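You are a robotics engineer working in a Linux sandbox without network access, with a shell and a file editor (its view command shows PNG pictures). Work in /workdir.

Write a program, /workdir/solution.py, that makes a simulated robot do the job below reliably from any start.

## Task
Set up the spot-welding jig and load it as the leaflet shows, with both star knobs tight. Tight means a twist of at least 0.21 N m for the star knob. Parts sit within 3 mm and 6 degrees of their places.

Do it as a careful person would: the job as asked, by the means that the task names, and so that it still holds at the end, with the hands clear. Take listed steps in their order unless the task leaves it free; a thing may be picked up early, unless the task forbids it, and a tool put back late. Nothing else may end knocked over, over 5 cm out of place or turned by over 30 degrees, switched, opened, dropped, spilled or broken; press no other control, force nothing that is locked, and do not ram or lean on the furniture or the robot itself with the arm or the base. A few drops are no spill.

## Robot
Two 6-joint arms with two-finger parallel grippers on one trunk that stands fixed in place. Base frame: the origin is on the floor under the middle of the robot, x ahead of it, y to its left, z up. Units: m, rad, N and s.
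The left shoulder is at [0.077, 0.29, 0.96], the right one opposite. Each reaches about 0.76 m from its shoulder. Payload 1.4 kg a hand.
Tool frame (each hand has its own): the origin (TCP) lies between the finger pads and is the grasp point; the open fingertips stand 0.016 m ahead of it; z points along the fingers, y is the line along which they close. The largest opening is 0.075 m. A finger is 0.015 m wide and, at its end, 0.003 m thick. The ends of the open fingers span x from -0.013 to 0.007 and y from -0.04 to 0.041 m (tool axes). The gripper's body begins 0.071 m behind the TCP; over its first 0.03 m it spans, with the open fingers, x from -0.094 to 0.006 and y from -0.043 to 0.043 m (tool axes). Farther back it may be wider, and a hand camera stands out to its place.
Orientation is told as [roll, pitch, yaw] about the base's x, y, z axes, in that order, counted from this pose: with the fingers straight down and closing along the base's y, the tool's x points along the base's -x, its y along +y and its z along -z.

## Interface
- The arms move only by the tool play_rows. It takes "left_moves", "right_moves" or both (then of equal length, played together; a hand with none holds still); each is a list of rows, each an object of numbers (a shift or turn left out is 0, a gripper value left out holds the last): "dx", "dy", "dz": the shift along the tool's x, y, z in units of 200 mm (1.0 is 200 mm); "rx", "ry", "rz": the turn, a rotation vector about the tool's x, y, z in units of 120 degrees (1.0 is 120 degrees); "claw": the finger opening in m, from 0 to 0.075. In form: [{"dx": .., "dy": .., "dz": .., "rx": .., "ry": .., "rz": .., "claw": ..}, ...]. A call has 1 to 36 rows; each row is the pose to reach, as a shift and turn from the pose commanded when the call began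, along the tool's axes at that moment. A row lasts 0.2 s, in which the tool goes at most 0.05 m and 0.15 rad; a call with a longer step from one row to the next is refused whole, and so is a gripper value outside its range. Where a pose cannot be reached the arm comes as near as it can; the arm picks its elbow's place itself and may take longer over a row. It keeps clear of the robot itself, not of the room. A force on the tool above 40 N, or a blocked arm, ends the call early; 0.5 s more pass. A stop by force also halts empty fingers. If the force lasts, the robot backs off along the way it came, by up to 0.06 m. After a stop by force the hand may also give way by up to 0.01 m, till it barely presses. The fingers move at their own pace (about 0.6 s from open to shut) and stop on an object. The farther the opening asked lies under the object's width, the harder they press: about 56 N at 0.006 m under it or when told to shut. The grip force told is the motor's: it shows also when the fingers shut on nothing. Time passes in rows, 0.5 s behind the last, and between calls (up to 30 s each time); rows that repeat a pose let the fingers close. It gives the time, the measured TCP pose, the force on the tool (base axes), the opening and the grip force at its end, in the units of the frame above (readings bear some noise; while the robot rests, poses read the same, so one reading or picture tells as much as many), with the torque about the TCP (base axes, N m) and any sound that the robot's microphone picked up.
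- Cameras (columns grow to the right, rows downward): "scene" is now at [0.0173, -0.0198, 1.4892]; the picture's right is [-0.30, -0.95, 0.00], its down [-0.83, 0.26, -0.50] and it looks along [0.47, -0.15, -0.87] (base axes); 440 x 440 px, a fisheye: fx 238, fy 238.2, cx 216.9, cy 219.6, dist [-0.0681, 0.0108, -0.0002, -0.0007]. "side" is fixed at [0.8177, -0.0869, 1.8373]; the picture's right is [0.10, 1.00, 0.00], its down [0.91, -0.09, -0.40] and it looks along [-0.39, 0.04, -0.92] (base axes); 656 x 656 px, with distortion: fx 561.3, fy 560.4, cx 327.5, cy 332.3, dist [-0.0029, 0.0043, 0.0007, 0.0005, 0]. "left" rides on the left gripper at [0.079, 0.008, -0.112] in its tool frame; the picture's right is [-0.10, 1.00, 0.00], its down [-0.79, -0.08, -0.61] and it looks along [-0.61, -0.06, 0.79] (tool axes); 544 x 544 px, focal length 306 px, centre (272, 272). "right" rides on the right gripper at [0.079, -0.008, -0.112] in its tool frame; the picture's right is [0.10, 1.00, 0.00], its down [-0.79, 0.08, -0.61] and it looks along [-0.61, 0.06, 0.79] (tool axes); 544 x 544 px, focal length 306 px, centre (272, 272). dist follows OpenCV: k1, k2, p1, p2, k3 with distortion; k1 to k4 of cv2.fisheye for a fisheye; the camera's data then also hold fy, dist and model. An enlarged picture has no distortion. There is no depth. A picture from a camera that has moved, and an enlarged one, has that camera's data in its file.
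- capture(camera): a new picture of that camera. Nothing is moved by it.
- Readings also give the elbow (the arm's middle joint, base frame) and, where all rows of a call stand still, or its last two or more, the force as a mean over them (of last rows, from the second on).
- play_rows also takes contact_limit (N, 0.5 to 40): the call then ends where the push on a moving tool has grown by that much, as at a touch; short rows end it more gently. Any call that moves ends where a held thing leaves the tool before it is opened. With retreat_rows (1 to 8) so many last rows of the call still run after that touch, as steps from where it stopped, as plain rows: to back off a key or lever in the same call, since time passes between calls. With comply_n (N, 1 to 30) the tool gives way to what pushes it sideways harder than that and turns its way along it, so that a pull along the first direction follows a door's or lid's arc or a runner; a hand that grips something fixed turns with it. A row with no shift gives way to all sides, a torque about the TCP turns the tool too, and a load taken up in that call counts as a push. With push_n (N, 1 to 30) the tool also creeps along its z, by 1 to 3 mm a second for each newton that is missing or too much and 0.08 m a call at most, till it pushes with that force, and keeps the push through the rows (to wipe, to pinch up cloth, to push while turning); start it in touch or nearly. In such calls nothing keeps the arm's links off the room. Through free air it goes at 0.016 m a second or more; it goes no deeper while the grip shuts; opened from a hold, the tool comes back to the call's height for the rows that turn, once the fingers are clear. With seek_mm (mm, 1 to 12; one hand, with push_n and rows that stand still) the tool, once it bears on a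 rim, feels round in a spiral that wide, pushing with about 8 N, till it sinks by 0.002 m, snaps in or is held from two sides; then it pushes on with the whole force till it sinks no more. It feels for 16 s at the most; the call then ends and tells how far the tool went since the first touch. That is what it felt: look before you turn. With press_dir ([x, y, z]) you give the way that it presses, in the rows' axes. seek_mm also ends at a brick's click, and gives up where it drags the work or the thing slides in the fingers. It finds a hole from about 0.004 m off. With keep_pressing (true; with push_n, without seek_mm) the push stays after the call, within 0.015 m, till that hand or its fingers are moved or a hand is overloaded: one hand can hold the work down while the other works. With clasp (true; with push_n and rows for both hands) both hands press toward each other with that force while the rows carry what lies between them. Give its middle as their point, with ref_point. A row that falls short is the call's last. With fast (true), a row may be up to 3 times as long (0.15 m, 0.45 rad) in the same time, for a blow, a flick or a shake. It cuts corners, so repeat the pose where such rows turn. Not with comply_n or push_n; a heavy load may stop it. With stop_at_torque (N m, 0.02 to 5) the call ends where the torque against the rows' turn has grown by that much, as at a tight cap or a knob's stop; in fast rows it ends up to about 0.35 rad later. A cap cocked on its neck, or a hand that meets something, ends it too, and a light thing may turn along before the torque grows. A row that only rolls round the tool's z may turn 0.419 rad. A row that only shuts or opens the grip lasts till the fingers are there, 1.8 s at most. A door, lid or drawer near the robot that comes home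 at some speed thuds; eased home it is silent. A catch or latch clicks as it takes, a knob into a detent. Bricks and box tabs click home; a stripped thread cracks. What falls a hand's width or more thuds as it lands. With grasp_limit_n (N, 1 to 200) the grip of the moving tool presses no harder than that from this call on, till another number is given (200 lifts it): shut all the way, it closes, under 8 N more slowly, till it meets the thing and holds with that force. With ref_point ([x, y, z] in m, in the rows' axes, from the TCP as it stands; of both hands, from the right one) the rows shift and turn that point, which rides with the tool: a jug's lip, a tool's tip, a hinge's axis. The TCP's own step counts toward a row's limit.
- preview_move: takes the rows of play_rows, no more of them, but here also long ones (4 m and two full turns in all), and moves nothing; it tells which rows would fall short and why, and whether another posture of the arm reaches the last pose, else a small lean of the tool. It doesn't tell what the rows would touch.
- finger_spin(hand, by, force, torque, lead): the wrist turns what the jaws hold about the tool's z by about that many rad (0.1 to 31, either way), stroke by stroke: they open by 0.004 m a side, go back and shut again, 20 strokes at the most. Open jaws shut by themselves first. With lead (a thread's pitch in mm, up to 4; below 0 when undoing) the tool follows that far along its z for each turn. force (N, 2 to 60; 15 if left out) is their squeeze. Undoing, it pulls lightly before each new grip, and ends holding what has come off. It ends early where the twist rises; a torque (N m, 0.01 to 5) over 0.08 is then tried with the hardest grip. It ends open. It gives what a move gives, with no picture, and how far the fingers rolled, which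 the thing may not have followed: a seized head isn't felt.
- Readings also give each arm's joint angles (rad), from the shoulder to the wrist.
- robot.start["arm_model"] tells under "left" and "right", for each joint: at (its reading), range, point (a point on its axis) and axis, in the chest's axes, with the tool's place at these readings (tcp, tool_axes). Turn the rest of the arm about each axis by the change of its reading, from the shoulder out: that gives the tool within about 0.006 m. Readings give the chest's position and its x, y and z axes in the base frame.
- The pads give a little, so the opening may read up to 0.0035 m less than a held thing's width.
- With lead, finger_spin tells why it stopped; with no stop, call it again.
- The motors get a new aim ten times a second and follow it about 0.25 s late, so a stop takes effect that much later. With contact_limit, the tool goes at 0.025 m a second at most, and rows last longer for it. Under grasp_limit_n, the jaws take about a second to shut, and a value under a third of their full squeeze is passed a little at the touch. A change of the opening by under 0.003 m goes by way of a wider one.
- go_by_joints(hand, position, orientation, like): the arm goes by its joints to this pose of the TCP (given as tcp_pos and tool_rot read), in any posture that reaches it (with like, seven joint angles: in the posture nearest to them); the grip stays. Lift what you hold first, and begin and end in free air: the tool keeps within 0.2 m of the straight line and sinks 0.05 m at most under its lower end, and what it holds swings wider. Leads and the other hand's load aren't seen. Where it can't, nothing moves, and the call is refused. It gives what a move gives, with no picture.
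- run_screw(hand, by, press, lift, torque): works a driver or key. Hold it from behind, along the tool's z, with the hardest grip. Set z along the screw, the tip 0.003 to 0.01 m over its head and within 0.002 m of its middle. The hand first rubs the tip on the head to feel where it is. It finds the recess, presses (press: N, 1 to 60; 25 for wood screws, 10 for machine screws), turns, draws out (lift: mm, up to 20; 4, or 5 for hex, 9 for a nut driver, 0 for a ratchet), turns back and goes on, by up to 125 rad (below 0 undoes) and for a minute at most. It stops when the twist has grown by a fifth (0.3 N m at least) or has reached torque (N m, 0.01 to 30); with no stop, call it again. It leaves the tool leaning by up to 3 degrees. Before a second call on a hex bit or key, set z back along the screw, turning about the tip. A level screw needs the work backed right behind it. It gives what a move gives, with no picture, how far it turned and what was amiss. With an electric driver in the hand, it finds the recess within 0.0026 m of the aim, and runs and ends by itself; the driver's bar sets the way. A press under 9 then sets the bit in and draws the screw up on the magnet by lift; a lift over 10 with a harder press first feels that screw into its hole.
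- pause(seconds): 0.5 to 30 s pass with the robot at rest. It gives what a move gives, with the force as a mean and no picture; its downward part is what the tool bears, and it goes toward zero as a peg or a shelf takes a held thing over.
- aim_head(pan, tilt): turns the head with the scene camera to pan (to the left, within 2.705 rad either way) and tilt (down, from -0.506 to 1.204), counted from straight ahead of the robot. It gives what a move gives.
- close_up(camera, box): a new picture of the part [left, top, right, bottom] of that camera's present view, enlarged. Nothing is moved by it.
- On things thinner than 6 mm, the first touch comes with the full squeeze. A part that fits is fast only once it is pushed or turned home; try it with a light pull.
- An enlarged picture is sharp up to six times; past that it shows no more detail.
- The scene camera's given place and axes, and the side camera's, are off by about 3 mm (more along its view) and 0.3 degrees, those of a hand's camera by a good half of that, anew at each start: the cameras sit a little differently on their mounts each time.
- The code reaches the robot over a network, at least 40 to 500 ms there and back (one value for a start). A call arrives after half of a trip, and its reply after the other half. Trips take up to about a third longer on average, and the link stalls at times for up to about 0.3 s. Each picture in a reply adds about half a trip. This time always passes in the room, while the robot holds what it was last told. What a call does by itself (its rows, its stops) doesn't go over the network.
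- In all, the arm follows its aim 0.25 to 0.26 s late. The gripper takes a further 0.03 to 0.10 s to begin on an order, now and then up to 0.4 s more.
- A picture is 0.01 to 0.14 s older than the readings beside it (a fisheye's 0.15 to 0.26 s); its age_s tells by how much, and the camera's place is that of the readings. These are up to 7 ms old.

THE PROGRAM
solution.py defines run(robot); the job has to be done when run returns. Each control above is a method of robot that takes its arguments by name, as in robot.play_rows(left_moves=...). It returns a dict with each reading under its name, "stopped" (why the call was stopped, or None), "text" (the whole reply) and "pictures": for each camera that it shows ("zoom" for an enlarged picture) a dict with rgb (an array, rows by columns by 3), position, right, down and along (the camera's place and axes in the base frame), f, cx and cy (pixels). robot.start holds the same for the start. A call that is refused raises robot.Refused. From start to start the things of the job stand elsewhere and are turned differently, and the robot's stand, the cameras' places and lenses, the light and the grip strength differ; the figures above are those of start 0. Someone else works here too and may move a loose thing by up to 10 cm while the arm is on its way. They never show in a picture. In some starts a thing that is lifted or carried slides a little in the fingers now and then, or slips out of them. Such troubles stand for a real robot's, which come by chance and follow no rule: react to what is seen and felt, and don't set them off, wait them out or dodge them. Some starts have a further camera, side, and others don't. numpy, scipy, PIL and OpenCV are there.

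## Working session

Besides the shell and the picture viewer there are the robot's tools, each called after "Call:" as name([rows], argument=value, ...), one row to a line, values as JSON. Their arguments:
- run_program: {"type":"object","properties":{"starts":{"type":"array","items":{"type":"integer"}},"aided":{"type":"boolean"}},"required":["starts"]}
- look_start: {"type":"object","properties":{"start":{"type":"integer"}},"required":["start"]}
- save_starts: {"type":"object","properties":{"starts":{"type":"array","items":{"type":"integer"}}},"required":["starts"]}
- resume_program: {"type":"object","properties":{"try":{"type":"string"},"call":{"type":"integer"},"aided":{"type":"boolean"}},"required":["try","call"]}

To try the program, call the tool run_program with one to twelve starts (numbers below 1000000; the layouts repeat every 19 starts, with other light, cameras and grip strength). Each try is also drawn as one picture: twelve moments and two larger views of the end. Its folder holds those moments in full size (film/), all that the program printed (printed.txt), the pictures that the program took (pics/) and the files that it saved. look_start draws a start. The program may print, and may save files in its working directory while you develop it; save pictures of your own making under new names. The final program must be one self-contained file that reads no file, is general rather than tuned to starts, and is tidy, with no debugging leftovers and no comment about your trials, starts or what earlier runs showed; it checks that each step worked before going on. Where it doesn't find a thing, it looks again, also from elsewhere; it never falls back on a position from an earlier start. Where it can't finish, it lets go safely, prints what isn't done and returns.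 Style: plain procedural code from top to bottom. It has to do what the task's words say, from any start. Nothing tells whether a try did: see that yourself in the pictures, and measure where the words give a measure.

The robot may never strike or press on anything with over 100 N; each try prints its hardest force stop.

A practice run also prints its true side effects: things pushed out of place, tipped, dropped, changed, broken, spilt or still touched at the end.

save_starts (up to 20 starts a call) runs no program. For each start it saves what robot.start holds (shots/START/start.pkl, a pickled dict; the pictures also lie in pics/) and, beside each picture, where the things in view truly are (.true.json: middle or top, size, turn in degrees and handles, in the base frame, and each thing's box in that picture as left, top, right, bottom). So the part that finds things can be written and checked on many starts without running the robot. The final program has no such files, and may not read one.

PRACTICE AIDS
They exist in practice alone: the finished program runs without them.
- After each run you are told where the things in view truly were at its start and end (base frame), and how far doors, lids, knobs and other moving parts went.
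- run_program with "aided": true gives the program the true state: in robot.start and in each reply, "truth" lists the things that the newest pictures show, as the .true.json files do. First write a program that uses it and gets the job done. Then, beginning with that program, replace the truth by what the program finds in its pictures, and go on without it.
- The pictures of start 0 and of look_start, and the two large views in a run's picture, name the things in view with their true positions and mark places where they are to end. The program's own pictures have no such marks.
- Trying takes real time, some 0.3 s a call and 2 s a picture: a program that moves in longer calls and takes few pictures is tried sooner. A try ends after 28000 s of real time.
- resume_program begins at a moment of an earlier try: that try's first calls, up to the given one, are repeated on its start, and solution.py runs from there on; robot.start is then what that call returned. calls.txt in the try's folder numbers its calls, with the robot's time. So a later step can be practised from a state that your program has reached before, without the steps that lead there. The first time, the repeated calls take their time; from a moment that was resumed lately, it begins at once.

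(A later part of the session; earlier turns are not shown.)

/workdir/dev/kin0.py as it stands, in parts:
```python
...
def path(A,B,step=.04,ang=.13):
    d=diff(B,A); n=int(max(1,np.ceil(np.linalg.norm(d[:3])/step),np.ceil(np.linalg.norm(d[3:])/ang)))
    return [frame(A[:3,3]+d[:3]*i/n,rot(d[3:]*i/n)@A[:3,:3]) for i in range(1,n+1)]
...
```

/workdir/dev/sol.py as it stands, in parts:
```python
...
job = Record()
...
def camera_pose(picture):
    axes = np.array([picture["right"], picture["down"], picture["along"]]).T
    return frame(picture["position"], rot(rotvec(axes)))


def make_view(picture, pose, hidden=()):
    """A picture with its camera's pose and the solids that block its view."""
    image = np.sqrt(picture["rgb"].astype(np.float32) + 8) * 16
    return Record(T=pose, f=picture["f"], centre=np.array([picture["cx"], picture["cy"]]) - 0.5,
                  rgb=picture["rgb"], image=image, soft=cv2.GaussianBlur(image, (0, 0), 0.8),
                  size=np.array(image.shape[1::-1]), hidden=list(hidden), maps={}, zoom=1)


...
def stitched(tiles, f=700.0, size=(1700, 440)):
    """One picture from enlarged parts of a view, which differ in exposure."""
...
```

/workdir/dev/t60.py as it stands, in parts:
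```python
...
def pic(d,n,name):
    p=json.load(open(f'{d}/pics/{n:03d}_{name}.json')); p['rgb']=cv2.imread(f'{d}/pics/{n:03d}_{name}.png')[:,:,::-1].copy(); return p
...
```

```bash
cd /workdir && mkdir -p old/src_033 && cp src/* old/src_033/ && cp solution.py old/solution_033.py && diff old/solution_028.py solution.py
```

```text
629,630c629,630
< def braced(arm, q):
<     """The aim that keeps the joints at q, although they give way under the part that is held."""
---
> def braced(arm, q, press=0.0):
>     """The aim that keeps the joints at q, although they give way as the tool bears a part or presses down."""
632c632
<     return q + arm.sag + COMPLIANCE * levers * (WEIGHTS[job.held.kind] if job.held else 0)
---
>     return q + arm.sag + COMPLIANCE * levers * (WEIGHTS[job.held.kind] if job.held else -press)
898,899c898,899
<     fits, tried = [], []
<     for spot in spots[job.top[cell(spots)] > 0]:
---
>     fits, tried, top = [], [], cv2.morphologyEx(job.top, cv2.MORPH_CLOSE, disc(25))
>     for spot in spots[top[cell(spots)] > 0]:
1215,1216c1215,1216
< def free_places(part, rests, most, margin=0.018):
<     """Poses in which the part could be set down on free table, spread over the arms' reach."""
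---
> def free_places(part, rests, arms, most=24, margin=0.018):
>     """Poses in which the part could be set down on free table, spread over the reach of these arms."""
1221c1221
<                 & (np.min([norm(grid[:, :2] - arm.base[:2]) for arm in job.arms], 0) < 0.52)]
---
>                 & (np.min([norm(grid[:, :2] - arm.base[:2]) for arm in arms], 0) < 0.52)]
1260c1260
<     places = free_places(part, RESTS[part.kind][:1 if part.T[2, 2] > 0.9 else None], 24) if effort else []
---
>     places = free_places(part, RESTS[part.kind][:1 if part.T[2, 2] > 0.9 else None], job.arms) if effort else []
1270c1270,1271
<         places = lifted(free_places(part, turn(X, np.array([15, 30, 50, 70, 90, 110, 125]) * DEG), 4, 0.035), 5 * MM)
---
>         arm, leans = ways[start.costs.argmin()][0], turn(X, np.array([15, 30, 50, 70, 90, 110, 125]) * DEG)
>         places = lifted(free_places(part, leans, [arm], 5, 0.035), 5 * MM)
1282a1284,1316
> def free_slides(part):
>     """Straight ways, each as a row of shifts, along which the part could slide over the table."""
>     shifts = np.array([length * rot(Z * a * DEG)[:, 0] for a in range(0, 360, 15) for length in (0.04, 0.07, 0.11)])
>     slides, sh = frame(shifts[:, None] * np.linspace(0.1, 1, 10)[:, None]), part.shape
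>     free = (clearance(slides @ part.T, np.vstack([sh.skin, sh.edges[:, :3]]), 0) > -3 * MM).all(1)
>     return slides[free & job.top[cell(apply(slides[:, -1] @ part.T, sh.corners))].all(1)]
> 
> 
> def plan_drag(part):
>     """How the shut fingertips, set on a flat part just beyond its middle, can draw it to where it can be gripped.
> 
>     The hand leans and pulls, for the soft wrist would bend if it pushed. Gives None if there is no such way.
>     """
>     spot = centre_of(part.shape, part.T)
>     spot[2] = job.table + with_things(0 * job.strange, [(part.shape, part.T)])[cell(spot)] + 3 * MM
>     yaws, pitches, _ = patch(np.arange(-180, 180, 15), np.arange(30, 57, 5), 0).T * DEG
>     tips = frame(spot) @ turn(Z, yaws) @ tool_pose(X * 6 * MM, 0, pitches) @ frame(np.array((-7, 0, -16.5)) * MM)
>     map_heights(others_than(part), part)
>     starts = [pose_costs(arm, tips, 2 * FINGER_ROOM) for arm in calibrated()]
>     map_heights(others_than(part))
>     slides, plans = free_slides(part), []
>     ways = ways_to_hold((USUAL_GRASPS if part.T[2, 2] > 0.9 else ODD_GRASPS)[part.kind])
>     ends = holds(part, slides[:, -1] @ part.T, ways, "stage").costs.min(1) if len(slides) and ways else ()
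>     for slide, end in zip(slides, ends):
>         shift = slide[-1, :3, 3]
>         for arm, start in zip(calibrated(), starts):
>             cost = np.max([start] + [pose_costs(arm, T @ tips, 2 * FINGER_ROOM) for T in slide[1::2]], 0)
>             cost += end + 40 * norm(shift) + 6 * tips[:, :3, 2] @ unit(shift)
>             plans.append(Record(arm=arm, T=part.T, G=inv(part.T) @ tips[cost.argmin()], gap=0.04, slide=slide,
>                                 cost=cost.min()))
>     return min((plan for plan in plans if plan.cost < np.inf), key=lambda plan: plan.cost, default=None)
> 
> 
1833c1867
<     held, goal = put(hop, held, free_places(part, RESTS[part.kind], 24), "stage")
---
>     held, goal = put(hop, held, free_places(part, RESTS[part.kind], [arm]), "stage")
1862a1897,1915
> def drag(part):
>     """Draws a flat part that can't be gripped over the table, under the shut fingertips; False if there is no way."""
>     plan = None if part.kind in POSTS else plan_drag(part)
>     if plan is None:
>         return False
>     map_heights(job.parts)
>     arm, T = plan.arm, approach(plan, part)
>     job.handled, part.sure = part, False
>     if T is not None and set_fingers(arm, 0):
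>         tool = lifted(T @ plan.G, -4 * MM)
>         path = run_in(arm, over(arm, tool, 20 * MM), aimed(arm)) + upright_path(arm, tool, 20 * MM, 0, 4 * MM)
>         path += [braced(arm, joints_for(arm, tool)[0], press) for press in (1, 2, 3, 4, 5, 5)]
>         path += list(braced(arm, joints_for(arm, plan.slide @ tool)[0], 5))
>         play(arm, path + path[-1:])
>         part.T = plan.slide[-1] @ T
>     rise(arm, HOVER)
>     return True
> 
> 
1887c1940
<             places = free_places(other, RESTS[other.kind], 24)
---
>             places = free_places(other, RESTS[other.kind], job.arms)
1906c1959,1961
<         if hop is None:
---
>         if hop:
>             carry_out(hop, step.depth)
>         elif not any(drag(part) for part in loose):
1908d1962
<         carry_out(hop, step.depth)
```

Call:
run_program(starts=[1022,1023,1024,1025,1026,1027,1028,1029,1030,1031], aided=false)

```text
start 1022: the program ran to its end; ended at 1668 s after 651 calls; force stops 0; side effects: none; picture: runs/033_start1022/film.png
truly, at the start (base frame, m): locating post middle [0.584, -0.188, 0.768], turned 13.0 degrees; locating post middle [0.303, -0.327, 0.768], turned -124.0 degrees; locating post middle [0.461, 0.182, 0.768], turned 106.0 degrees; locating post middle [0.637, 0.214, 0.768], turned 54.0 degrees; rest post middle [0.582, 0.226, 0.761], turned -7.0 degrees; rest post middle [0.462, 0.237, 0.761], turned -175.0 degrees; backing post middle [0.298, -0.14, 0.761], turned -39.0 degrees; backing post middle [0.594, 0.046, 0.761], turned -111.0 degrees; ribbed panel middle [0.352, -0.559, 0.75], turned -87.0 degrees; steel channel middle [0.553, -0.427, 0.751], turned -85.0 degrees; clamp strap middle [0.314, -0.061, 0.746], turned 14.0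 degrees; steel channel middle [0.526, -0.551, 0.751], turned 73.0 degrees; clamp strap middle [0.292, -0.391, 0.746], turned -171.0 degrees; star knob middle [0.339, 0.203, 0.749], turned 97.0 degrees; star knob middle [0.606, 0.161, 0.749], turned -7.0 degrees; blue post holder middle [0.44, 0.075, 0.749], turned -90.0 degrees
truly, at the end (base frame, m): locating post middle [0.41, -0.15, 0.772], turned 0.0 degrees; locating post middle [0.41, -0.25, 0.772], turned 176.0 degrees; locating post middle [0.51, -0.25, 0.772], turned 45.0 degrees; locating post middle [0.51, -0.15, 0.772], turned 38.0 degrees; rest post middle [0.46, -0.3, 0.765], turned 98.0 degrees; rest post middle [0.46, -0.1, 0.765], turned 111.0 degrees; backing post middle [0.46, -0.25, 0.765], turned -174.0 degrees; backing post middle [0.46, -0.15, 0.765], turned -111.0 degrees; ribbed panel middle [0.459, -0.2, 0.796], turned -90.0 degrees; steel channel middle [0.46, -0.249, 0.798], turned -90.0 degrees; clamp strap middle [0.46, -0.333, 0.794], turned -90.0 degrees; steel channel middle [0.461, -0.15, 0.798], turned 90.0 degrees; clamp strap middle [0.46, -0.067, 0.794], turned 92.0 degrees; star knob middle [0.46, -0.064, 0.808], turned 101.0 degrees; star knob middle [0.46, -0.336, 0.808], turned 145.0 degrees
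The jig is set up and loaded, and both knobs are tight.

start 1023: the program ran to its end; ended at 1533 s after 669 calls; force stops 0; side effects: none; picture: runs/033_start1023/film.png
truly, at the start (base frame, m): locating post middle [0.636, 0.219, 0.768], turned 38.0 degrees; locating post middle [0.581, 0.146, 0.768], turned 162.0 degrees; locating post middle [0.598, -0.174, 0.768], turned -144.0 degrees; locating post middle [0.327, -0.111, 0.768], turned -59.0 degrees; rest post middle [0.586, -0.125, 0.761], turned -67.0 degrees; rest post middle [0.438, 0.271, 0.761], turned 91.0 degrees; backing post middle [0.596, 0.313, 0.761], turned 12.0 degrees; backing post middle [0.287, 0.246, 0.761], turned -142.0 degrees; ribbed panel middle [0.382, -0.43, 0.75], turned -90.0 degrees; steel channel middle [0.308, -0.22, 0.751], turned -8.0 degrees; clamp strap middle [0.285, -0.008, 0.746], turned 92.0 degrees; steel channel middle [0.551, -0.41, 0.751], turned 66.0 degrees; clamp strap middle [0.283, 0.103, 0.746], turned 113.0 degrees; star knob middle [0.358, 0.311, 0.749], turned 144.0 degrees; star knob middle [0.611, 0.035, 0.749], turned 28.0 degrees; blue post holder middle [0.44, 0.175, 0.749], turned -90.0 degrees
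truly, at the end (base frame, m): locating post middle [0.51, -0.05, 0.772], turned 38.0 degrees; locating post middle [0.41, -0.05, 0.772], turned 117.0 degrees; locating post middle [0.51, -0.15, 0.772], turned 171.0 degrees; locating post middle [0.41, -0.15, 0.772], turned -73.0 degrees; rest post middle [0.46, -0.2, 0.765], turned -157.0 degrees; rest post middle [0.46, 0.0, 0.765], turned -120.0 degrees; backing post middle [0.46, -0.15, 0.765], turned -33.0 degrees; backing post middle [0.46, -0.05, 0.765], turned 113.0 degrees; ribbed panel middle [0.46, -0.1, 0.796], turned -90.0 degrees; steel channel middle [0.46, -0.15, 0.798], turned -90.0 degrees; clamp strap middle [0.46, -0.233, 0.794], turned -90.0 degrees; steel channel middle [0.46, -0.05, 0.798], turned 90.0 degrees; clamp strap middle [0.461, 0.033, 0.794], turned 93.0 degrees; star knob middle [0.46, 0.036, 0.808], turned 160.0 degrees; star knob middle [0.46, -0.236, 0.808], turned -109.0 degrees
The jig is set up and loaded, and both knobs are tight.

start 1024: the program ran to its end; ended at 1894 s after 834 calls; force stops 0; side effects: none; picture: runs/033_start1024/film.png
truly, at the start (base frame, m): locating post middle [0.384, 0.238, 0.768], turned 80.0 degrees; locating post middle [0.589, 0.194, 0.768], turned 9.0 degrees; locating post middle [0.701, 0.096, 0.768], turned -109.0 degrees; locating post middle [0.569, 0.478, 0.768], turned -55.0 degrees; rest post middle [0.684, -0.097, 0.761], turned -48.0 degrees; rest post middle [0.459, 0.077, 0.761], turned 121.0 degrees; backing post middle [0.482, 0.195, 0.761], turned 82.0 degrees; backing post middle [0.429, 0.37, 0.761], turned 42.0 degrees; ribbed panel middle [0.542, -0.423, 0.75], turned 89.0 degrees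; steel channel middle [0.408, -0.012, 0.751], turned -66.0 degrees; clamp strap middle [0.377, 0.128, 0.746], turned -84.0 degrees; steel channel middle [0.718, -0.244, 0.751], turned 93.0 degrees; clamp strap middle [0.475, -0.255, 0.746], turned -154.0 degrees; star knob middle [0.448, 0.139, 0.749], turned -62.0 degrees; star knob middle [0.744, 0.214, 0.749], turned -160.0 degrees; blue post holder middle [0.54, 0.275, 0.749], turned -90.0 degrees
truly, at the end (base frame, m): locating post middle [0.51, 0.05, 0.772], turned -116.0 degrees; locating post middle [0.61, 0.05, 0.772], turned -66.0 degrees; locating post middle [0.61, -0.05, 0.772], turned -79.0 degrees; locating post middle [0.51, -0.05, 0.772], turned -145.0 degrees; rest post middle [0.56, -0.1, 0.765], turned 20.0 degrees; rest post middle [0.56, 0.1, 0.765], turned 120.0 degrees; backing post middle [0.56, -0.05, 0.765], turned 82.0 degrees; backing post middle [0.56, 0.05, 0.765], turned -48.0 degrees; ribbed panel middle [0.56, 0.001, 0.796], turned 90.0 degrees; steel channel middle [0.561, 0.05, 0.798], turned -90.0 degrees; clamp strap middle [0.561, 0.133, 0.794], turned 93.0 degrees; steel channel middle [0.561, -0.05, 0.798], turned 90.0 degrees; clamp strap middle [0.559, -0.133, 0.794], turned -87.0 degrees; star knob middle [0.56, 0.136, 0.808], turned -65.0 degrees; star knob middle [0.56, -0.136, 0.808], turned 159.0 degrees
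The jig is set up and loaded, and both knobs are tight.

start 1025: the program ran to its end; ended at 1502 s after 662 calls; force stops 0; side effects: none; picture: runs/033_start1025/film.png
truly, at the start (base frame, m): locating post middle [0.448, 0.548, 0.768], turned 112.0 degrees; locating post middle [0.446, 0.597, 0.768], turned 10.0 degrees; locating post middle [0.305, 0.405, 0.768], turned 30.0 degrees; locating post middle [0.324, 0.241, 0.768], turned 39.0 degrees; rest post middle [0.6, 0.428, 0.752], turned 82.0 degrees; rest post middle [0.291, 0.605, 0.761], turned 59.0 degrees; backing post middle [0.633, 0.422, 0.761], turned -80.0 degrees; backing post middle [0.597, 0.131, 0.761], turned 76.0 degrees; ribbed panel middle [0.307, -0.068, 0.75], turned -89.0 degrees; steel channel middle [0.593, -0.038, 0.751], turned 75.0 degrees; clamp strap middle [0.29, 0.106, 0.746], turned -1.0 degrees; steel channel middle [0.573, -0.124, 0.751], turned -90.0 degrees; clamp strap middle [0.451, -0.043, 0.746], turned -6.0 degrees; star knob middle [0.318, 0.334, 0.749], turned 132.0 degrees; star knob middle [0.608, 0.222, 0.749], turned 144.0 degrees; blue post holder middle [0.449, 0.451, 0.749], turned -84.0 degrees
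truly, at the end (base frame, m): locating post middle [0.51, 0.25, 0.772], turned -128.0 degrees; locating post middle [0.51, 0.15, 0.772], turned -50.0 degrees; locating post middle [0.41, 0.25, 0.772], turned 31.0 degrees; locating post middle [0.41, 0.15, 0.772], turned 159.0 degrees; rest post middle [0.46, 0.1, 0.765], turned 98.0 degrees; rest post middle [0.46, 0.3, 0.765], turned 179.0 degrees; backing post middle [0.46, 0.15, 0.765], turned -79.0 degrees; backing post middle [0.46, 0.25, 0.765], turned 166.0 degrees; ribbed panel middle [0.46, 0.2, 0.796], turned -90.0 degrees; steel channel middle [0.46, 0.15, 0.798], turned 89.0 degrees; clamp strap middle [0.46, 0.333, 0.794], turned 90.0 degrees; steel channel middle [0.46, 0.249, 0.798], turned 90.0 degrees; clamp strap middle [0.46, 0.067, 0.794], turned -90.0 degrees; star knob middle [0.46, 0.336, 0.808], turned 100.0 degrees; star knob middle [0.46, 0.064, 0.808], turned 132.0 degrees
The jig is set up and loaded, and both knobs are tight.

start 1026: the program ran to its end; ended at 2068 s after 810 calls; force stops 0; side effects: none; picture: runs/033_start1026/film.png
truly, at the start (base frame, m): locating post middle [0.542, 0.33, 0.768], turned 71.0 degrees; locating post middle [0.581, 0.031, 0.768], turned -114.0 degrees; locating post middle [0.649, 0.195, 0.768], turned 27.0 degrees; locating post middle [0.566, 0.112, 0.768], turned 5.0 degrees; rest post middle [0.33, -0.12, 0.761], turned -6.0 degrees; rest post middle [0.585, 0.269, 0.761], turned -2.0 degrees; backing post middle [0.654, 0.095, 0.761], turned -2.0 degrees; backing post middle [0.462, 0.296, 0.761], turned -140.0 degrees; ribbed panel middle [0.354, -0.441, 0.75], turned 106.0 degrees; steel channel middle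 [0.553, -0.334, 0.751], turned -60.0 degrees; clamp strap middle [0.593, -0.202, 0.746], turned -109.0 degrees; steel channel middle [0.488, -0.5, 0.751], turned -173.0 degrees; clamp strap middle [0.318, -0.246, 0.746], turned 58.0 degrees; star knob middle [0.273, 0.124, 0.749], turned 157.0 degrees; star knob middle [0.277, 0.236, 0.749], turned -179.0 degrees; blue post holder middle [0.44, 0.175, 0.749], turned -90.0 degrees
truly, at the end (base frame, m): locating post middle [0.41, -0.05, 0.772], turned -139.0 degrees; locating post middle [0.41, -0.15, 0.772], turned -100.0 degrees; locating post middle [0.51, -0.15, 0.772], turned 11.0 degrees; locating post middle [0.51, -0.05, 0.772], turned -25.0 degrees; rest post middle [0.46, -0.2, 0.765], turned 39.0 degrees; rest post middle [0.46, 0.0, 0.765], turned -77.0 degrees; backing post middle [0.46, -0.15, 0.765], turned -15.0 degrees; backing post middle [0.46, -0.05, 0.765], turned -125.0 degrees; ribbed panel middle [0.46, -0.1, 0.796], turned 90.0 degrees; steel channel middle [0.46, -0.05, 0.798], turned -90.0 degrees; clamp strap middle [0.461, 0.033, 0.794], turned 93.0 degrees; steel channel middle [0.46, -0.15, 0.798], turned -90.0 degrees; clamp strap middle [0.46, -0.233, 0.794], turned -90.0 degrees; star knob middle [0.46, -0.236, 0.808], turned 83.0 degrees; star knob middle [0.46, 0.036, 0.808], turned -138.0 degrees
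The jig is set up and loaded, and both knobs are tight.

start 1027: the program ran to its end; ended at 1680 s after 713 calls; force stops 0; side effects: none; picture: runs/033_start1027/film.png
truly, at the start (base frame, m): locating post middle [0.389, 0.551, 0.768], turned 159.0 degrees; locating post middle [0.606, 0.186, 0.768], turned -63.0 degrees; locating post middle [0.43, 0.634, 0.768], turned -83.0 degrees; locating post middle [0.689, 0.44, 0.768], turned 109.0 degrees; rest post middle [0.518, 0.392, 0.761], turned 62.0 degrees; rest post middle [0.297, 0.211, 0.761], turned 168.0 degrees; backing post middle [0.287, 0.565, 0.761], turned -13.0 degrees; backing post middle [0.331, 0.397, 0.761], turned -86.0 degrees; ribbed panel middle [0.387, -0.246, 0.75], turned 92.0 degrees; steel channel middle [0.652, 0.009, 0.751], turned 2.0 degrees; clamp strap middle [0.31, 0.314, 0.746], turned -24.0 degrees; steel channel middle [0.532, -0.142, 0.751], turned 23.0 degrees; clamp strap middle [0.318, 0.106, 0.746], turned 113.0 degrees; star knob middle [0.546, 0.583, 0.749], turned 17.0 degrees; star knob middle [0.285, 0.461, 0.749], turned 115.0 degrees; blue post holder middle [0.44, 0.475, 0.749], turned -90.0 degrees
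truly, at the end (base frame, m): locating post middle [0.41, 0.25, 0.772], turned 99.0 degrees; locating post middle [0.51, 0.25, 0.772], turned -62.0 degrees; locating post middle [0.41, 0.15, 0.772], turned -174.0 degrees; locating post middle [0.51, 0.15, 0.772], turned 169.0 degrees; rest post middle [0.46, 0.1, 0.765], turned -149.0 degrees; rest post middle [0.46, 0.3, 0.765], turned -87.0 degrees; backing post middle [0.46, 0.15, 0.765], turned -52.0 degrees; backing post middle [0.46, 0.25, 0.765], turned -71.0 degrees; ribbed panel middle [0.46, 0.199, 0.796], turned 90.0 degrees; steel channel middle [0.46, 0.149, 0.798], turned 90.0 degrees; clamp strap middle [0.46, 0.067, 0.794], turned -90.0 degrees; steel channel middle [0.46, 0.249, 0.798], turned 90.0 degrees; clamp strap middle [0.46, 0.333, 0.794], turned 90.0 degrees; star knob middle [0.46, 0.336, 0.808], turned -34.0 degrees; star knob middle [0.46, 0.064, 0.808], turned 115.0 degrees; blue post holder middle [0.44, 0.475, 0.749], turned -90.0 degrees
The jig is set up and loaded, and both knobs are tight.

start 1028: the program ran to its end; ended at 1587 s after 632 calls; force stops 0; side effects: none; picture: runs/033_start1028/film.png
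truly, at the start (base frame, m): locating post middle [0.269, 0.36, 0.768], turned -90.0 degrees; locating post middle [0.382, 0.636, 0.768], turned -178.0 degrees; locating post middle [0.335, 0.383, 0.768], turned 10.0 degrees; locating post middle [0.645, 0.566, 0.768], turned 38.0 degrees; rest post middle [0.306, 0.202, 0.761], turned 44.0 degrees; rest post middle [0.621, 0.38, 0.761], turned 162.0 degrees; backing post middle [0.295, 0.544, 0.761], turned -14.0 degrees; backing post middle [0.289, 0.487, 0.761], turned 63.0 degrees; ribbed panel middle [0.377, -0.132, 0.75], turned -103.0 degrees; steel channel middle [0.615, 0.123, 0.751], turned -162.0 degrees; clamp strap middle [0.317, 0.288, 0.746], turned -82.0 degrees; steel channel middle [0.613, -0.108, 0.751], turned -139.0 degrees; clamp strap middle [0.294, 0.094, 0.746], turned 98.0 degrees; star knob middle [0.611, 0.489, 0.749], turned -55.0 degrees; star knob middle [0.511, 0.671, 0.749], turned -179.0 degrees; blue post holder middle [0.44, 0.475, 0.749], turned -90.0 degrees
truly, at the end (base frame, m): locating post middle [0.41, 0.15, 0.772], turned 104.0 degrees; locating post middle [0.51, 0.25, 0.772], turned 122.0 degrees; locating post middle [0.41, 0.25, 0.772], turned -140.0 degrees; locating post middle [0.51, 0.15, 0.772], turned 56.0 degrees; rest post middle [0.46, 0.3, 0.765], turned -1.0 degrees; rest post middle [0.46, 0.1, 0.765], turned 133.0 degrees; backing post middle [0.46, 0.15, 0.765], turned -59.0 degrees; backing post middle [0.46, 0.25, 0.765], turned -87.0 degrees; ribbed panel middle [0.461, 0.2, 0.796], turned -90.0 degrees; steel channel middle [0.46, 0.149, 0.798], turned -90.0 degrees; clamp strap middle [0.46, 0.067, 0.794], turned -90.0 degrees; steel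 channel middle [0.46, 0.25, 0.798], turned 90.0 degrees; clamp strap middle [0.46, 0.333, 0.794], turned 90.0 degrees; star knob middle [0.46, 0.336, 0.808], turned -47.0 degrees; star knob middle [0.46, 0.064, 0.808], turned 114.0 degrees; blue post holder middle [0.44, 0.475, 0.749], turned -90.0 degrees
The jig is set up and loaded, and both knobs are tight.

start 1029: the program ran to its end; ended at 1830 s after 666 calls; force stops 0; side effects: none; picture: runs/033_start1029/film.png
truly, at the start (base frame, m): locating post middle [0.429, 0.409, 0.768], turned -23.0 degrees; locating post middle [0.292, 0.349, 0.768], turned 57.0 degrees; locating post middle [0.611, 0.288, 0.768], turned -102.0 degrees; locating post middle [0.59, 0.204, 0.768], turned 126.0 degrees; rest post middle [0.335, 0.188, 0.761], turned -155.0 degrees; rest post middle [0.368, 0.363, 0.761], turned 31.0 degrees; backing post middle [0.413, 0.191, 0.761], turned 33.0 degrees; backing post middle [0.405, 0.489, 0.761], turned -121.0 degrees; ribbed panel middle [0.359, -0.375, 0.75], turned 92.0 degrees; steel channel middle [0.472, -0.273, 0.751], turned 178.0 degrees; clamp strap middle [0.319, 0.016, 0.746], turned 98.0 degrees; steel channel middle [0.594, -0.324, 0.751], turned -41.0 degrees; clamp strap middle [0.314, -0.163, 0.746], turned -122.0 degrees; star knob middle [0.545, 0.454, 0.749], turned -154.0 degrees; star knob middle [0.478, 0.408, 0.749], turned 179.0 degrees; blue post holder middle [0.44, 0.275, 0.749], turned -90.0 degrees
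truly, at the end (base frame, m): locating post middle [0.41, -0.05, 0.772], turned 98.0 degrees; locating post middle [0.41, 0.05, 0.772], turned 72.0 degrees; locating post middle [0.51, -0.05, 0.772], turned -102.0 degrees; locating post middle [0.51, 0.05, 0.772], turned 142.0 degrees; rest post middle [0.46, 0.1, 0.765], turned -20.0 degrees; rest post middle [0.46, -0.1, 0.765], turned -74.0 degrees; backing post middle [0.46, 0.05, 0.765], turned -164.0 degrees; backing post middle [0.46, -0.05, 0.765], turned -166.0 degrees; ribbed panel middle [0.46, 0.0, 0.796], turned 90.0 degrees; steel channel middle [0.46, -0.05, 0.798], turned -90.0 degrees; clamp strap middle [0.46, 0.133, 0.794], turned 90.0 degrees; steel channel middle [0.459, 0.05, 0.798], turned -90.0 degrees; clamp strap middle [0.459, -0.133, 0.794], turned -90.0 degrees; star knob middle [0.46, -0.136, 0.808], turned -143.0 degrees; star knob middle [0.46, 0.136, 0.808], turned 40.0 degrees
The jig is set up and loaded, and both knobs are tight.

start 1030: the program ran to its end; ended at 1857 s after 726 calls; force stops 0; side effects: none; picture: runs/033_start1030/film.png
truly, at the start (base frame, m): locating post middle [0.299, 0.335, 0.768], turned 75.0 degrees; locating post middle [0.606, 0.052, 0.768], turned -24.0 degrees; locating post middle [0.314, 0.236, 0.768], turned 143.0 degrees; locating post middle [0.605, 0.144, 0.768], turned -179.0 degrees; rest post middle [0.432, 0.25, 0.752], turned -5.0 degrees; rest post middle [0.435, 0.415, 0.761], turned -166.0 degrees; backing post middle [0.28, 0.538, 0.761], turned -93.0 degrees; backing post middle [0.589, 0.458, 0.761], turned 180.0 degrees; ribbed panel middle [0.362, -0.333, 0.75], turned -97.0 degrees; steel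 channel middle [0.569, -0.218, 0.751], turned 51.0 degrees; clamp strap middle [0.312, 0.137, 0.746], turned -32.0 degrees; steel channel middle [0.522, -0.368, 0.751], turned 35.0 degrees; clamp strap middle [0.322, -0.15, 0.746], turned 57.0 degrees; star knob middle [0.49, 0.442, 0.749], turned -136.0 degrees; star knob middle [0.418, 0.512, 0.749], turned -18.0 degrees; blue post holder middle [0.44, 0.325, 0.749], turned -90.0 degrees
truly, at the end (base frame, m): locating post middle [0.41, 0.0, 0.772], turned -180.0 degrees; locating post middle [0.51, 0.0, 0.772], turned 5.0 degrees; locating post middle [0.41, 0.1, 0.772], turned 24.0 degrees; locating post middle [0.51, 0.1, 0.772], turned -149.0 degrees; rest post middle [0.46, -0.05, 0.765], turned -28.0 degrees; rest post middle [0.46, 0.15, 0.765], turned 150.0 degrees; backing post middle [0.46, 0.1, 0.765], turned 27.0 degrees; backing post middle [0.46, 0.0, 0.765], turned 105.0 degrees; ribbed panel middle [0.46, 0.05, 0.796], turned -90.0 degrees; steel channel middle [0.46, 0.099, 0.798], turned 90.0 degrees; clamp strap middle [0.46, -0.083, 0.794], turned -90.0 degrees; steel channel middle [0.46, -0.001, 0.798], turned 90.0 degrees; clamp strap middle [0.46, 0.183, 0.794], turned 90.0 degrees; star knob middle [0.46, -0.086, 0.808], turned -138.0 degrees; star knob middle [0.46, 0.186, 0.808], turned 72.0 degrees
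The jig is set up and loaded, and both knobs are tight.

start 1031: the program ran to its end; ended at 1647 s after 708 calls; force stops 0; side effects: none; picture: runs/033_start1031/film.png
truly, at the start (base frame, m): locating post middle [0.319, 0.23, 0.768], turned 103.0 degrees; locating post middle [0.559, 0.191, 0.768], turned 116.0 degrees; locating post middle [0.563, 0.063, 0.768], turned -156.0 degrees; locating post middle [0.629, 0.439, 0.768], turned 29.0 degrees; rest post middle [0.499, 0.506, 0.761], turned 160.0 degrees; rest post middle [0.349, 0.51, 0.761], turned -150.0 degrees; backing post middle [0.293, 0.375, 0.761], turned -89.0 degrees; backing post middle [0.473, 0.303, 0.753], turned 0.0 degrees; ribbed panel middle [0.387, -0.231, 0.75], turned 104.0 degrees; steel channel middle [0.581, -0.191, 0.751], turned -71.0 degrees; clamp strap middle [0.631, 0.155, 0.746], turned -77.0 degrees; steel channel middle [0.638, -0.325, 0.751], turned 151.0 degrees; clamp strap middle [0.329, 0.12, 0.746], turned -99.0 degrees; star knob middle [0.279, 0.314, 0.749], turned 12.0 degrees; star knob middle [0.439, 0.503, 0.749], turned 59.0 degrees; blue post holder middle [0.44, 0.375, 0.749], turned -90.0 degrees
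truly, at the end (base frame, m): locating post middle [0.41, 0.15, 0.772], turned -3.0 degrees; locating post middle [0.41, 0.05, 0.772], turned 101.0 degrees; locating post middle [0.51, 0.15, 0.772], turned -172.0 degrees; locating post middle [0.51, 0.05, 0.772], turned -31.0 degrees; rest post middle [0.46, 0.2, 0.765], turned -1.0 degrees; backing post middle [0.46, 0.15, 0.765], turned 165.0 degrees; backing post middle [0.46, 0.05, 0.765], turned -101.0 degrees; ribbed panel middle [0.46, 0.1, 0.796], turned 90.0 degrees; steel channel middle [0.46, 0.051, 0.798], turned -90.0 degrees; clamp strap middle [0.46, -0.033, 0.794], turned -90.0 degrees; steel channel middle [0.46, 0.15, 0.798], turned 90.0 degrees; clamp strap middle [0.46, 0.233, 0.794], turned 90.0 degrees; star knob middle [0.46, 0.236, 0.808], turned 9.0 degrees; star knob middle [0.46, -0.036, 0.808], turned -19.0 degrees
The jig is set up and loaded, and both knobs are tight.
```

```bash
cd /workdir && cmp solution.py old/solution_033.py && python3 dev/seq.py 33 1022 1023 1024 1025 1026 1027 1028 1029 1030 1031; ls runs/033_start1031 runs/033_start1031/film; cat dev/seq.py; cat dev/t64.py
```

```text
1022 0 0 10 4 4 4 4 4 5 4 3 4 4 4 4 4 4 4 3g2 3 4 3g2 0
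1023 0 0 10 4 4 4 4 4 6 4 4 4 4 4 4 4 4 3g2 3 4 3g2 0
1024 0 0 10 4 4 4 4 4 4 4 9g1 1 4 4 4 4 4g1 5g2 4 3g2 4 1 3 4 3g2 0
1025 0 0 10 4 4 5 4 4 4 4 3 4 4 5 3 4 4 4 4 3g2 4 3g2 0
1026 0 0 10 4 4 6 6 4 1g1 1 4 4 4 4 4 2g1 1 4 4 3 4 4 3g2 4 1 1 1 1 3g2 0
1027 0 0 10 4 4 4 2g1 1 3 4 4 4 4 4 3 4 3 4 4 4 4 4 3g2 4 3g2 0
1028 0 0 10 4 4 4 4 4 4 4 4 4 4 4 4 4 4 5 3g2 4 3g2 0
1029 0 0 10 4 2g1 1 5 4 4 4 4 4 4 4 4 4 1 1 4 4 4 3g2 4 3g2 0
1030 0 0 10 4 4 4 4 4 4 4 3 1g1 1 4 4 1 4 4 4g1 1 0 1 4 4 4 3g2 4 3g2 0
1031 0 0 10 4 4 4 4 4 3 4 4 4 1 3 4 4 4 4 4 4 4 3g2 4 3g2 0
runs/033_start1031:
calls.txt
film
film.png
pics
printed.txt
solution.py

runs/033_start1031/film:
00_0s.png
01_60s.png
02_116s.png
03_180s.png
04_253s.png
05_363s.png
06_564s.png
07_806s.png
08_1074s.png
09_1259s.png
10_1473s.png
11_1647s.png
import sys
for s in sys.argv[2:]:
    L=[l.split() for l in open(f'/workdir/runs/{int(sys.argv[1]):03d}_start{s}/calls.txt') if l.split() and l.split()[0].isdigit()]
    t=''.join({'play_rows':'p','pause':'','capture':'C','close_up':'z','go_by_joints':'G','aim_head':'h'}[l[3]] for l in L).replace('zzzz','|')
    print(s,' '.join(f"{x.count('C')}"+('g%d'%x.count('G') if 'G' in x else '') for x in t.split('|')))
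from t60 import *
import re
job.levelling=np.eye(4); rows=[]
def ovs(run,s):
    d=f'/workdir/runs/{run:03d}_start{s}'; z=sorted(int(os.path.basename(f).split('_')[0]) for f in glob.glob(d+'/pics/*zoom.png')); return d,z[::4]
for run,s,i in eval(sys.argv[1]):
    d,z=ovs(run,s); a,b=[ov(d,z[k]).rgb[40:420,330:1230,::-1].astype(np.uint8) for k in(i-1,i)]
    im=cv2.resize(np.hstack([a,b]),None,fx=.72,fy=.72,interpolation=cv2.INTER_AREA); cv2.putText(im,f'{s}:{i}',(4,16),0,.6,(255,255,255),2); rows.append(im)
cv2.imwrite('/workdir/v/a.png',np.vstack(rows))
```

View /workdir/runs/033_start1031/film.png

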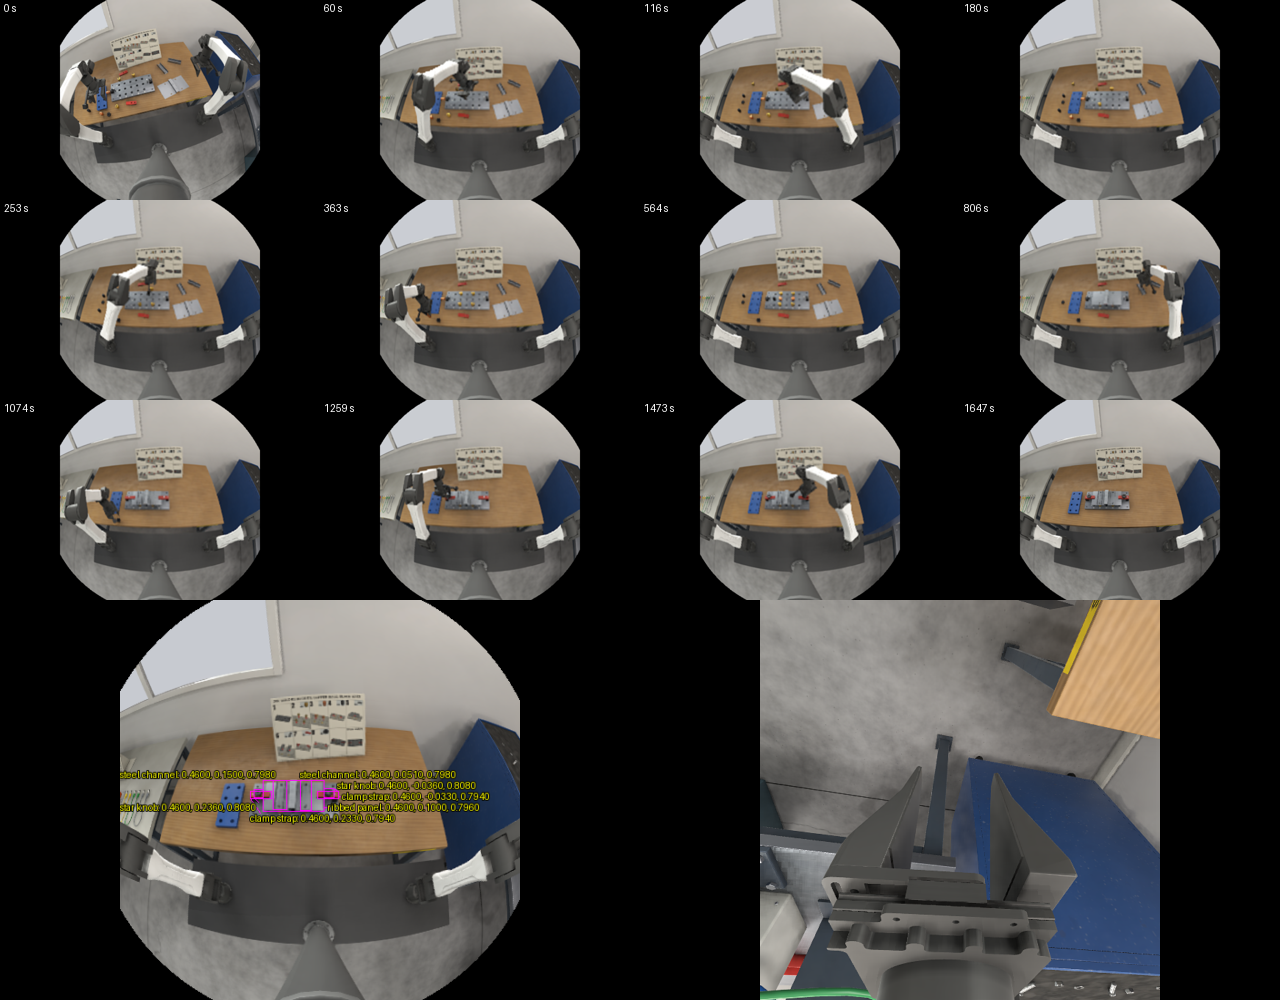

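```bash
cd /workdir/dev && export OMP_NUM_THREADS=1 && python3 t64.py "[(33,1024,10),(33,1024,16),(33,1024,17),(33,1026,8),(33,1026,15)]" && cp ../v/a.png ../v/inc1.png && python3 t64.py "[(33,1027,6),(33,1029,4),(33,1030,11),(33,1030,18),(33,1031,13)]" && cp ../v/a.png ../v/inc2.png; cd ..; python3 - <<'E'
import sys
for s in (1024,1026,1027,1029,1030):
    L=[l.split() for l in open(f'/workdir/runs/033_start{s}/calls.txt') if l.split() and l.split()[0].isdigit()]
    seg=0;z=0
    out=[]
    for l in L:
        if l[3]=='close_up':
            z+=1
        if l[3]=='go_by_joints': out.append((z//4,l[0],l[1]))
    print(s,out)
E
head -5 runs/033_start1024/calls.txt
```

```text
1024 [(10, '297', '632.2'), (16, '469', '1026.8'), (17, '493', '1092.3'), (17, '508', '1133.3'), (19, '626', '1427.5'), (19, '635', '1438.1'), (24, '817', '1872.5'), (24, '828', '1884.9')]
1026 [(8, '235', '554.2'), (15, '402', '958.4'), (22, '614', '1560.9'), (22, '623', '1573.9'), (28, '795', '2043.2'), (28, '804', '2055.6')]
1027 [(6, '152', '318.8'), (22, '599', '1383.7'), (22, '608', '1396.0'), (24, '698', '1655.4'), (24, '707', '1670.1')]
1029 [(4, '91', '240.8'), (21, '550', '1480.0'), (21, '559', '1495.6'), (23, '651', '1800.0'), (23, '661', '1819.3')]
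1030 [(11, '282', '640.1'), (18, '440', '1020.0'), (25, '608', '1529.8'), (25, '617', '1545.5'), (27, '709', '1828.5'), (27, '720', '1846.3')]
1 1.3 s aim_head
2 4.3 s play_rows
3 7.1 s play_rows
4 7.2 s close_up
5 7.3 s close_upTraceback (most recent call last):
  File "/workdir/dev/t64.py", line 7, in <module>
    d,z=ovs(run,s); a,b=[ov(d,z[k]).rgb[40:420,330:1230,::-1].astype(np.uint8) for k in(i-1,i)]
                         ~~^^^^^^^^
  File "/workdir/dev/t60.py", line 6, in ov
    t=[pic(d,i,'zoom') for i in range(n,n+4)]; return make_view(stitched(t),job.levelling@camera_pose(t[0]))
       ~~~^^^^^^^^^^^^
  File "/workdir/dev/t60.py", line 4, in pic
    p=json.load(open(f'{d}/pics/{n:03d}_{name}.json')); p['rgb']=cv2.imread(f'{d}/pics/{n:03d}_{name}.png')[:,:,::-1].copy(); return p
                ~~~~^^^^^^^^^^^^^^^^^^^^^^^^^^^^^^^^^
FileNotFoundError: [Errno 2] No such file or directory: '/workdir/runs/033_start1026/pics/453_zoom.json'
```

```bash
cd /workdir && for s in 1024 1026 1027 1029 1030 1031; do echo $s $(ls runs/033_start$s/pics/*zoom.png | wc -l) $(grep -c close_up runs/033_start$s/calls.txt); done; ls runs/033_start1026/pics | grep png | tr '\n' ' ' | sed 's/.png//g' | cut -c1-3000; df -h /workdir | tail -1
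```

```text
1024 100 100
1026 116 116
1027 100 100
1029 96 96
1030 112 112
1031 96 96
000_left 000_right 000_scene 000_side 005_zoom 006_zoom 007_zoom 008_zoom 009_zoom 010_zoom 011_zoom 012_zoom 018_left 022_left 026_left 030_left 035_left 042_right 046_right 050_right 055_right 059_right 062_zoom 063_zoom 064_zoom 065_zoom 070_left 076_left 081_left 089_left 093_zoom 094_zoom 095_zoom 096_zoom 101_left 108_left 113_left 122_left 126_zoom 127_zoom 128_zoom 129_zoom 134_left 141_left 145_left 153_left 164_left 174_left 178_zoom 179_zoom 180_zoom 181_zoom 185_left 192_left 196_left 205_left 215_left 225_left 228_zoom 229_zoom 230_zoom 231_zoom 235_left 240_left 244_left 252_left 255_zoom 256_zoom 257_zoom 258_zoom 263_left 276_zoom 277_zoom 278_zoom 279_zoom 282_left 284_zoom 286_zoom 287_zoom 288_zoom 292_left 298_left 303_left 312_left 316_zoom 317_zoom 318_zoom 319_zoom 322_right 327_right 331_right 342_right 345_zoom 346_zoom 347_zoom 348_zoom 352_left 358_left 362_left 373_left 376_zoom 377_zoom 378_zoom 379_zoom 382_right 387_right 392_right 400_right 402_zoom 403_zoom 404_zoom 405_zoom 409_right 415_right 419_right 429_right 432_zoom 433_zoom 434_zoom 435_zoom 438_right 444_right 451_zoom 452_zoom 454_zoom 455_zoom 459_right 462_zoom 463_zoom 464_zoom 465_zoom 468_right 476_right 480_right 487_right 490_zoom 491_zoom 492_zoom 493_zoom 497_right 502_right 506_right 514_right 516_zoom 517_zoom 518_zoom 519_zoom 523_right 530_right 535_right 543_zoom 544_zoom 545_zoom 546_zoom 551_left 557_left 561_left 571_left 574_zoom 575_zoom 576_zoom 577_zoom 582_right 588_right 592_right 601_right 603_zoom 604_zoom 605_zoom 606_zoom 610_right 616_right 678_right 682_zoom 683_zoom 684_zoom 685_zoom 690_left 697_left 702_left 714_left 717_zoom 718_zoom 719_zoom 720_zoom 724_left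 732_zoom 733_zoom 734_zoom 735_zoom 739_left 742_zoom 743_zoom 744_zoom 745_zoom 749_left 756_zoom 757_zoom 758_zoom 759_zoom 763_left 765_zoom 766_zoom 767_zoom 768_zoom 772_right 777_right 864_right 868_zoom 869_zoom 870_zoom 871_zoom 
/dev/vda        252G   11G   71G  13% /
```

```bash
cd /workdir/dev && export OMP_NUM_THREADS=1 && cat > t70.py <<'E'
from t60 import *
job.levelling=np.eye(4); rows=[]
def ov2(d,ns):
    t=[pic(d,i,'zoom') for i in ns]; return make_view(stitched(t),job.levelling@camera_pose(t[0]))
for run,s,i in eval(sys.argv[1]):
    d=f'/workdir/runs/{run:03d}_start{s}'; z=sorted(int(os.path.basename(f).split('_')[0]) for f in glob.glob(d+'/pics/*zoom.png'))
    a,b=[ov2(d,z[4*k:4*k+4]).rgb[40:420,330:1230,::-1].astype(np.uint8) for k in(i-1,i)]
    im=cv2.resize(np.hstack([a,b]),None,fx=.85,fy=.85,interpolation=cv2.INTER_AREA); cv2.putText(im,f'{s}:{i}',(4,16),0,.6,(255,255,255),2); rows.append(im)
cv2.imwrite(sys.argv[2],np.vstack(rows))
E
python3 t70.py "[(33,1024,10),(33,1024,16),(33,1024,17),(33,1026,8)]" ../v/inc1.png; python3 t70.py "[(33,1026,15),(33,1027,6),(33,1029,4),(33,1030,11)]" ../v/inc2.png; python3 t70.py "[(33,1030,18),(33,1031,15),(33,1026,24),(33,1026,26)]" ../v/inc3.png
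```

```text
(no output)
```

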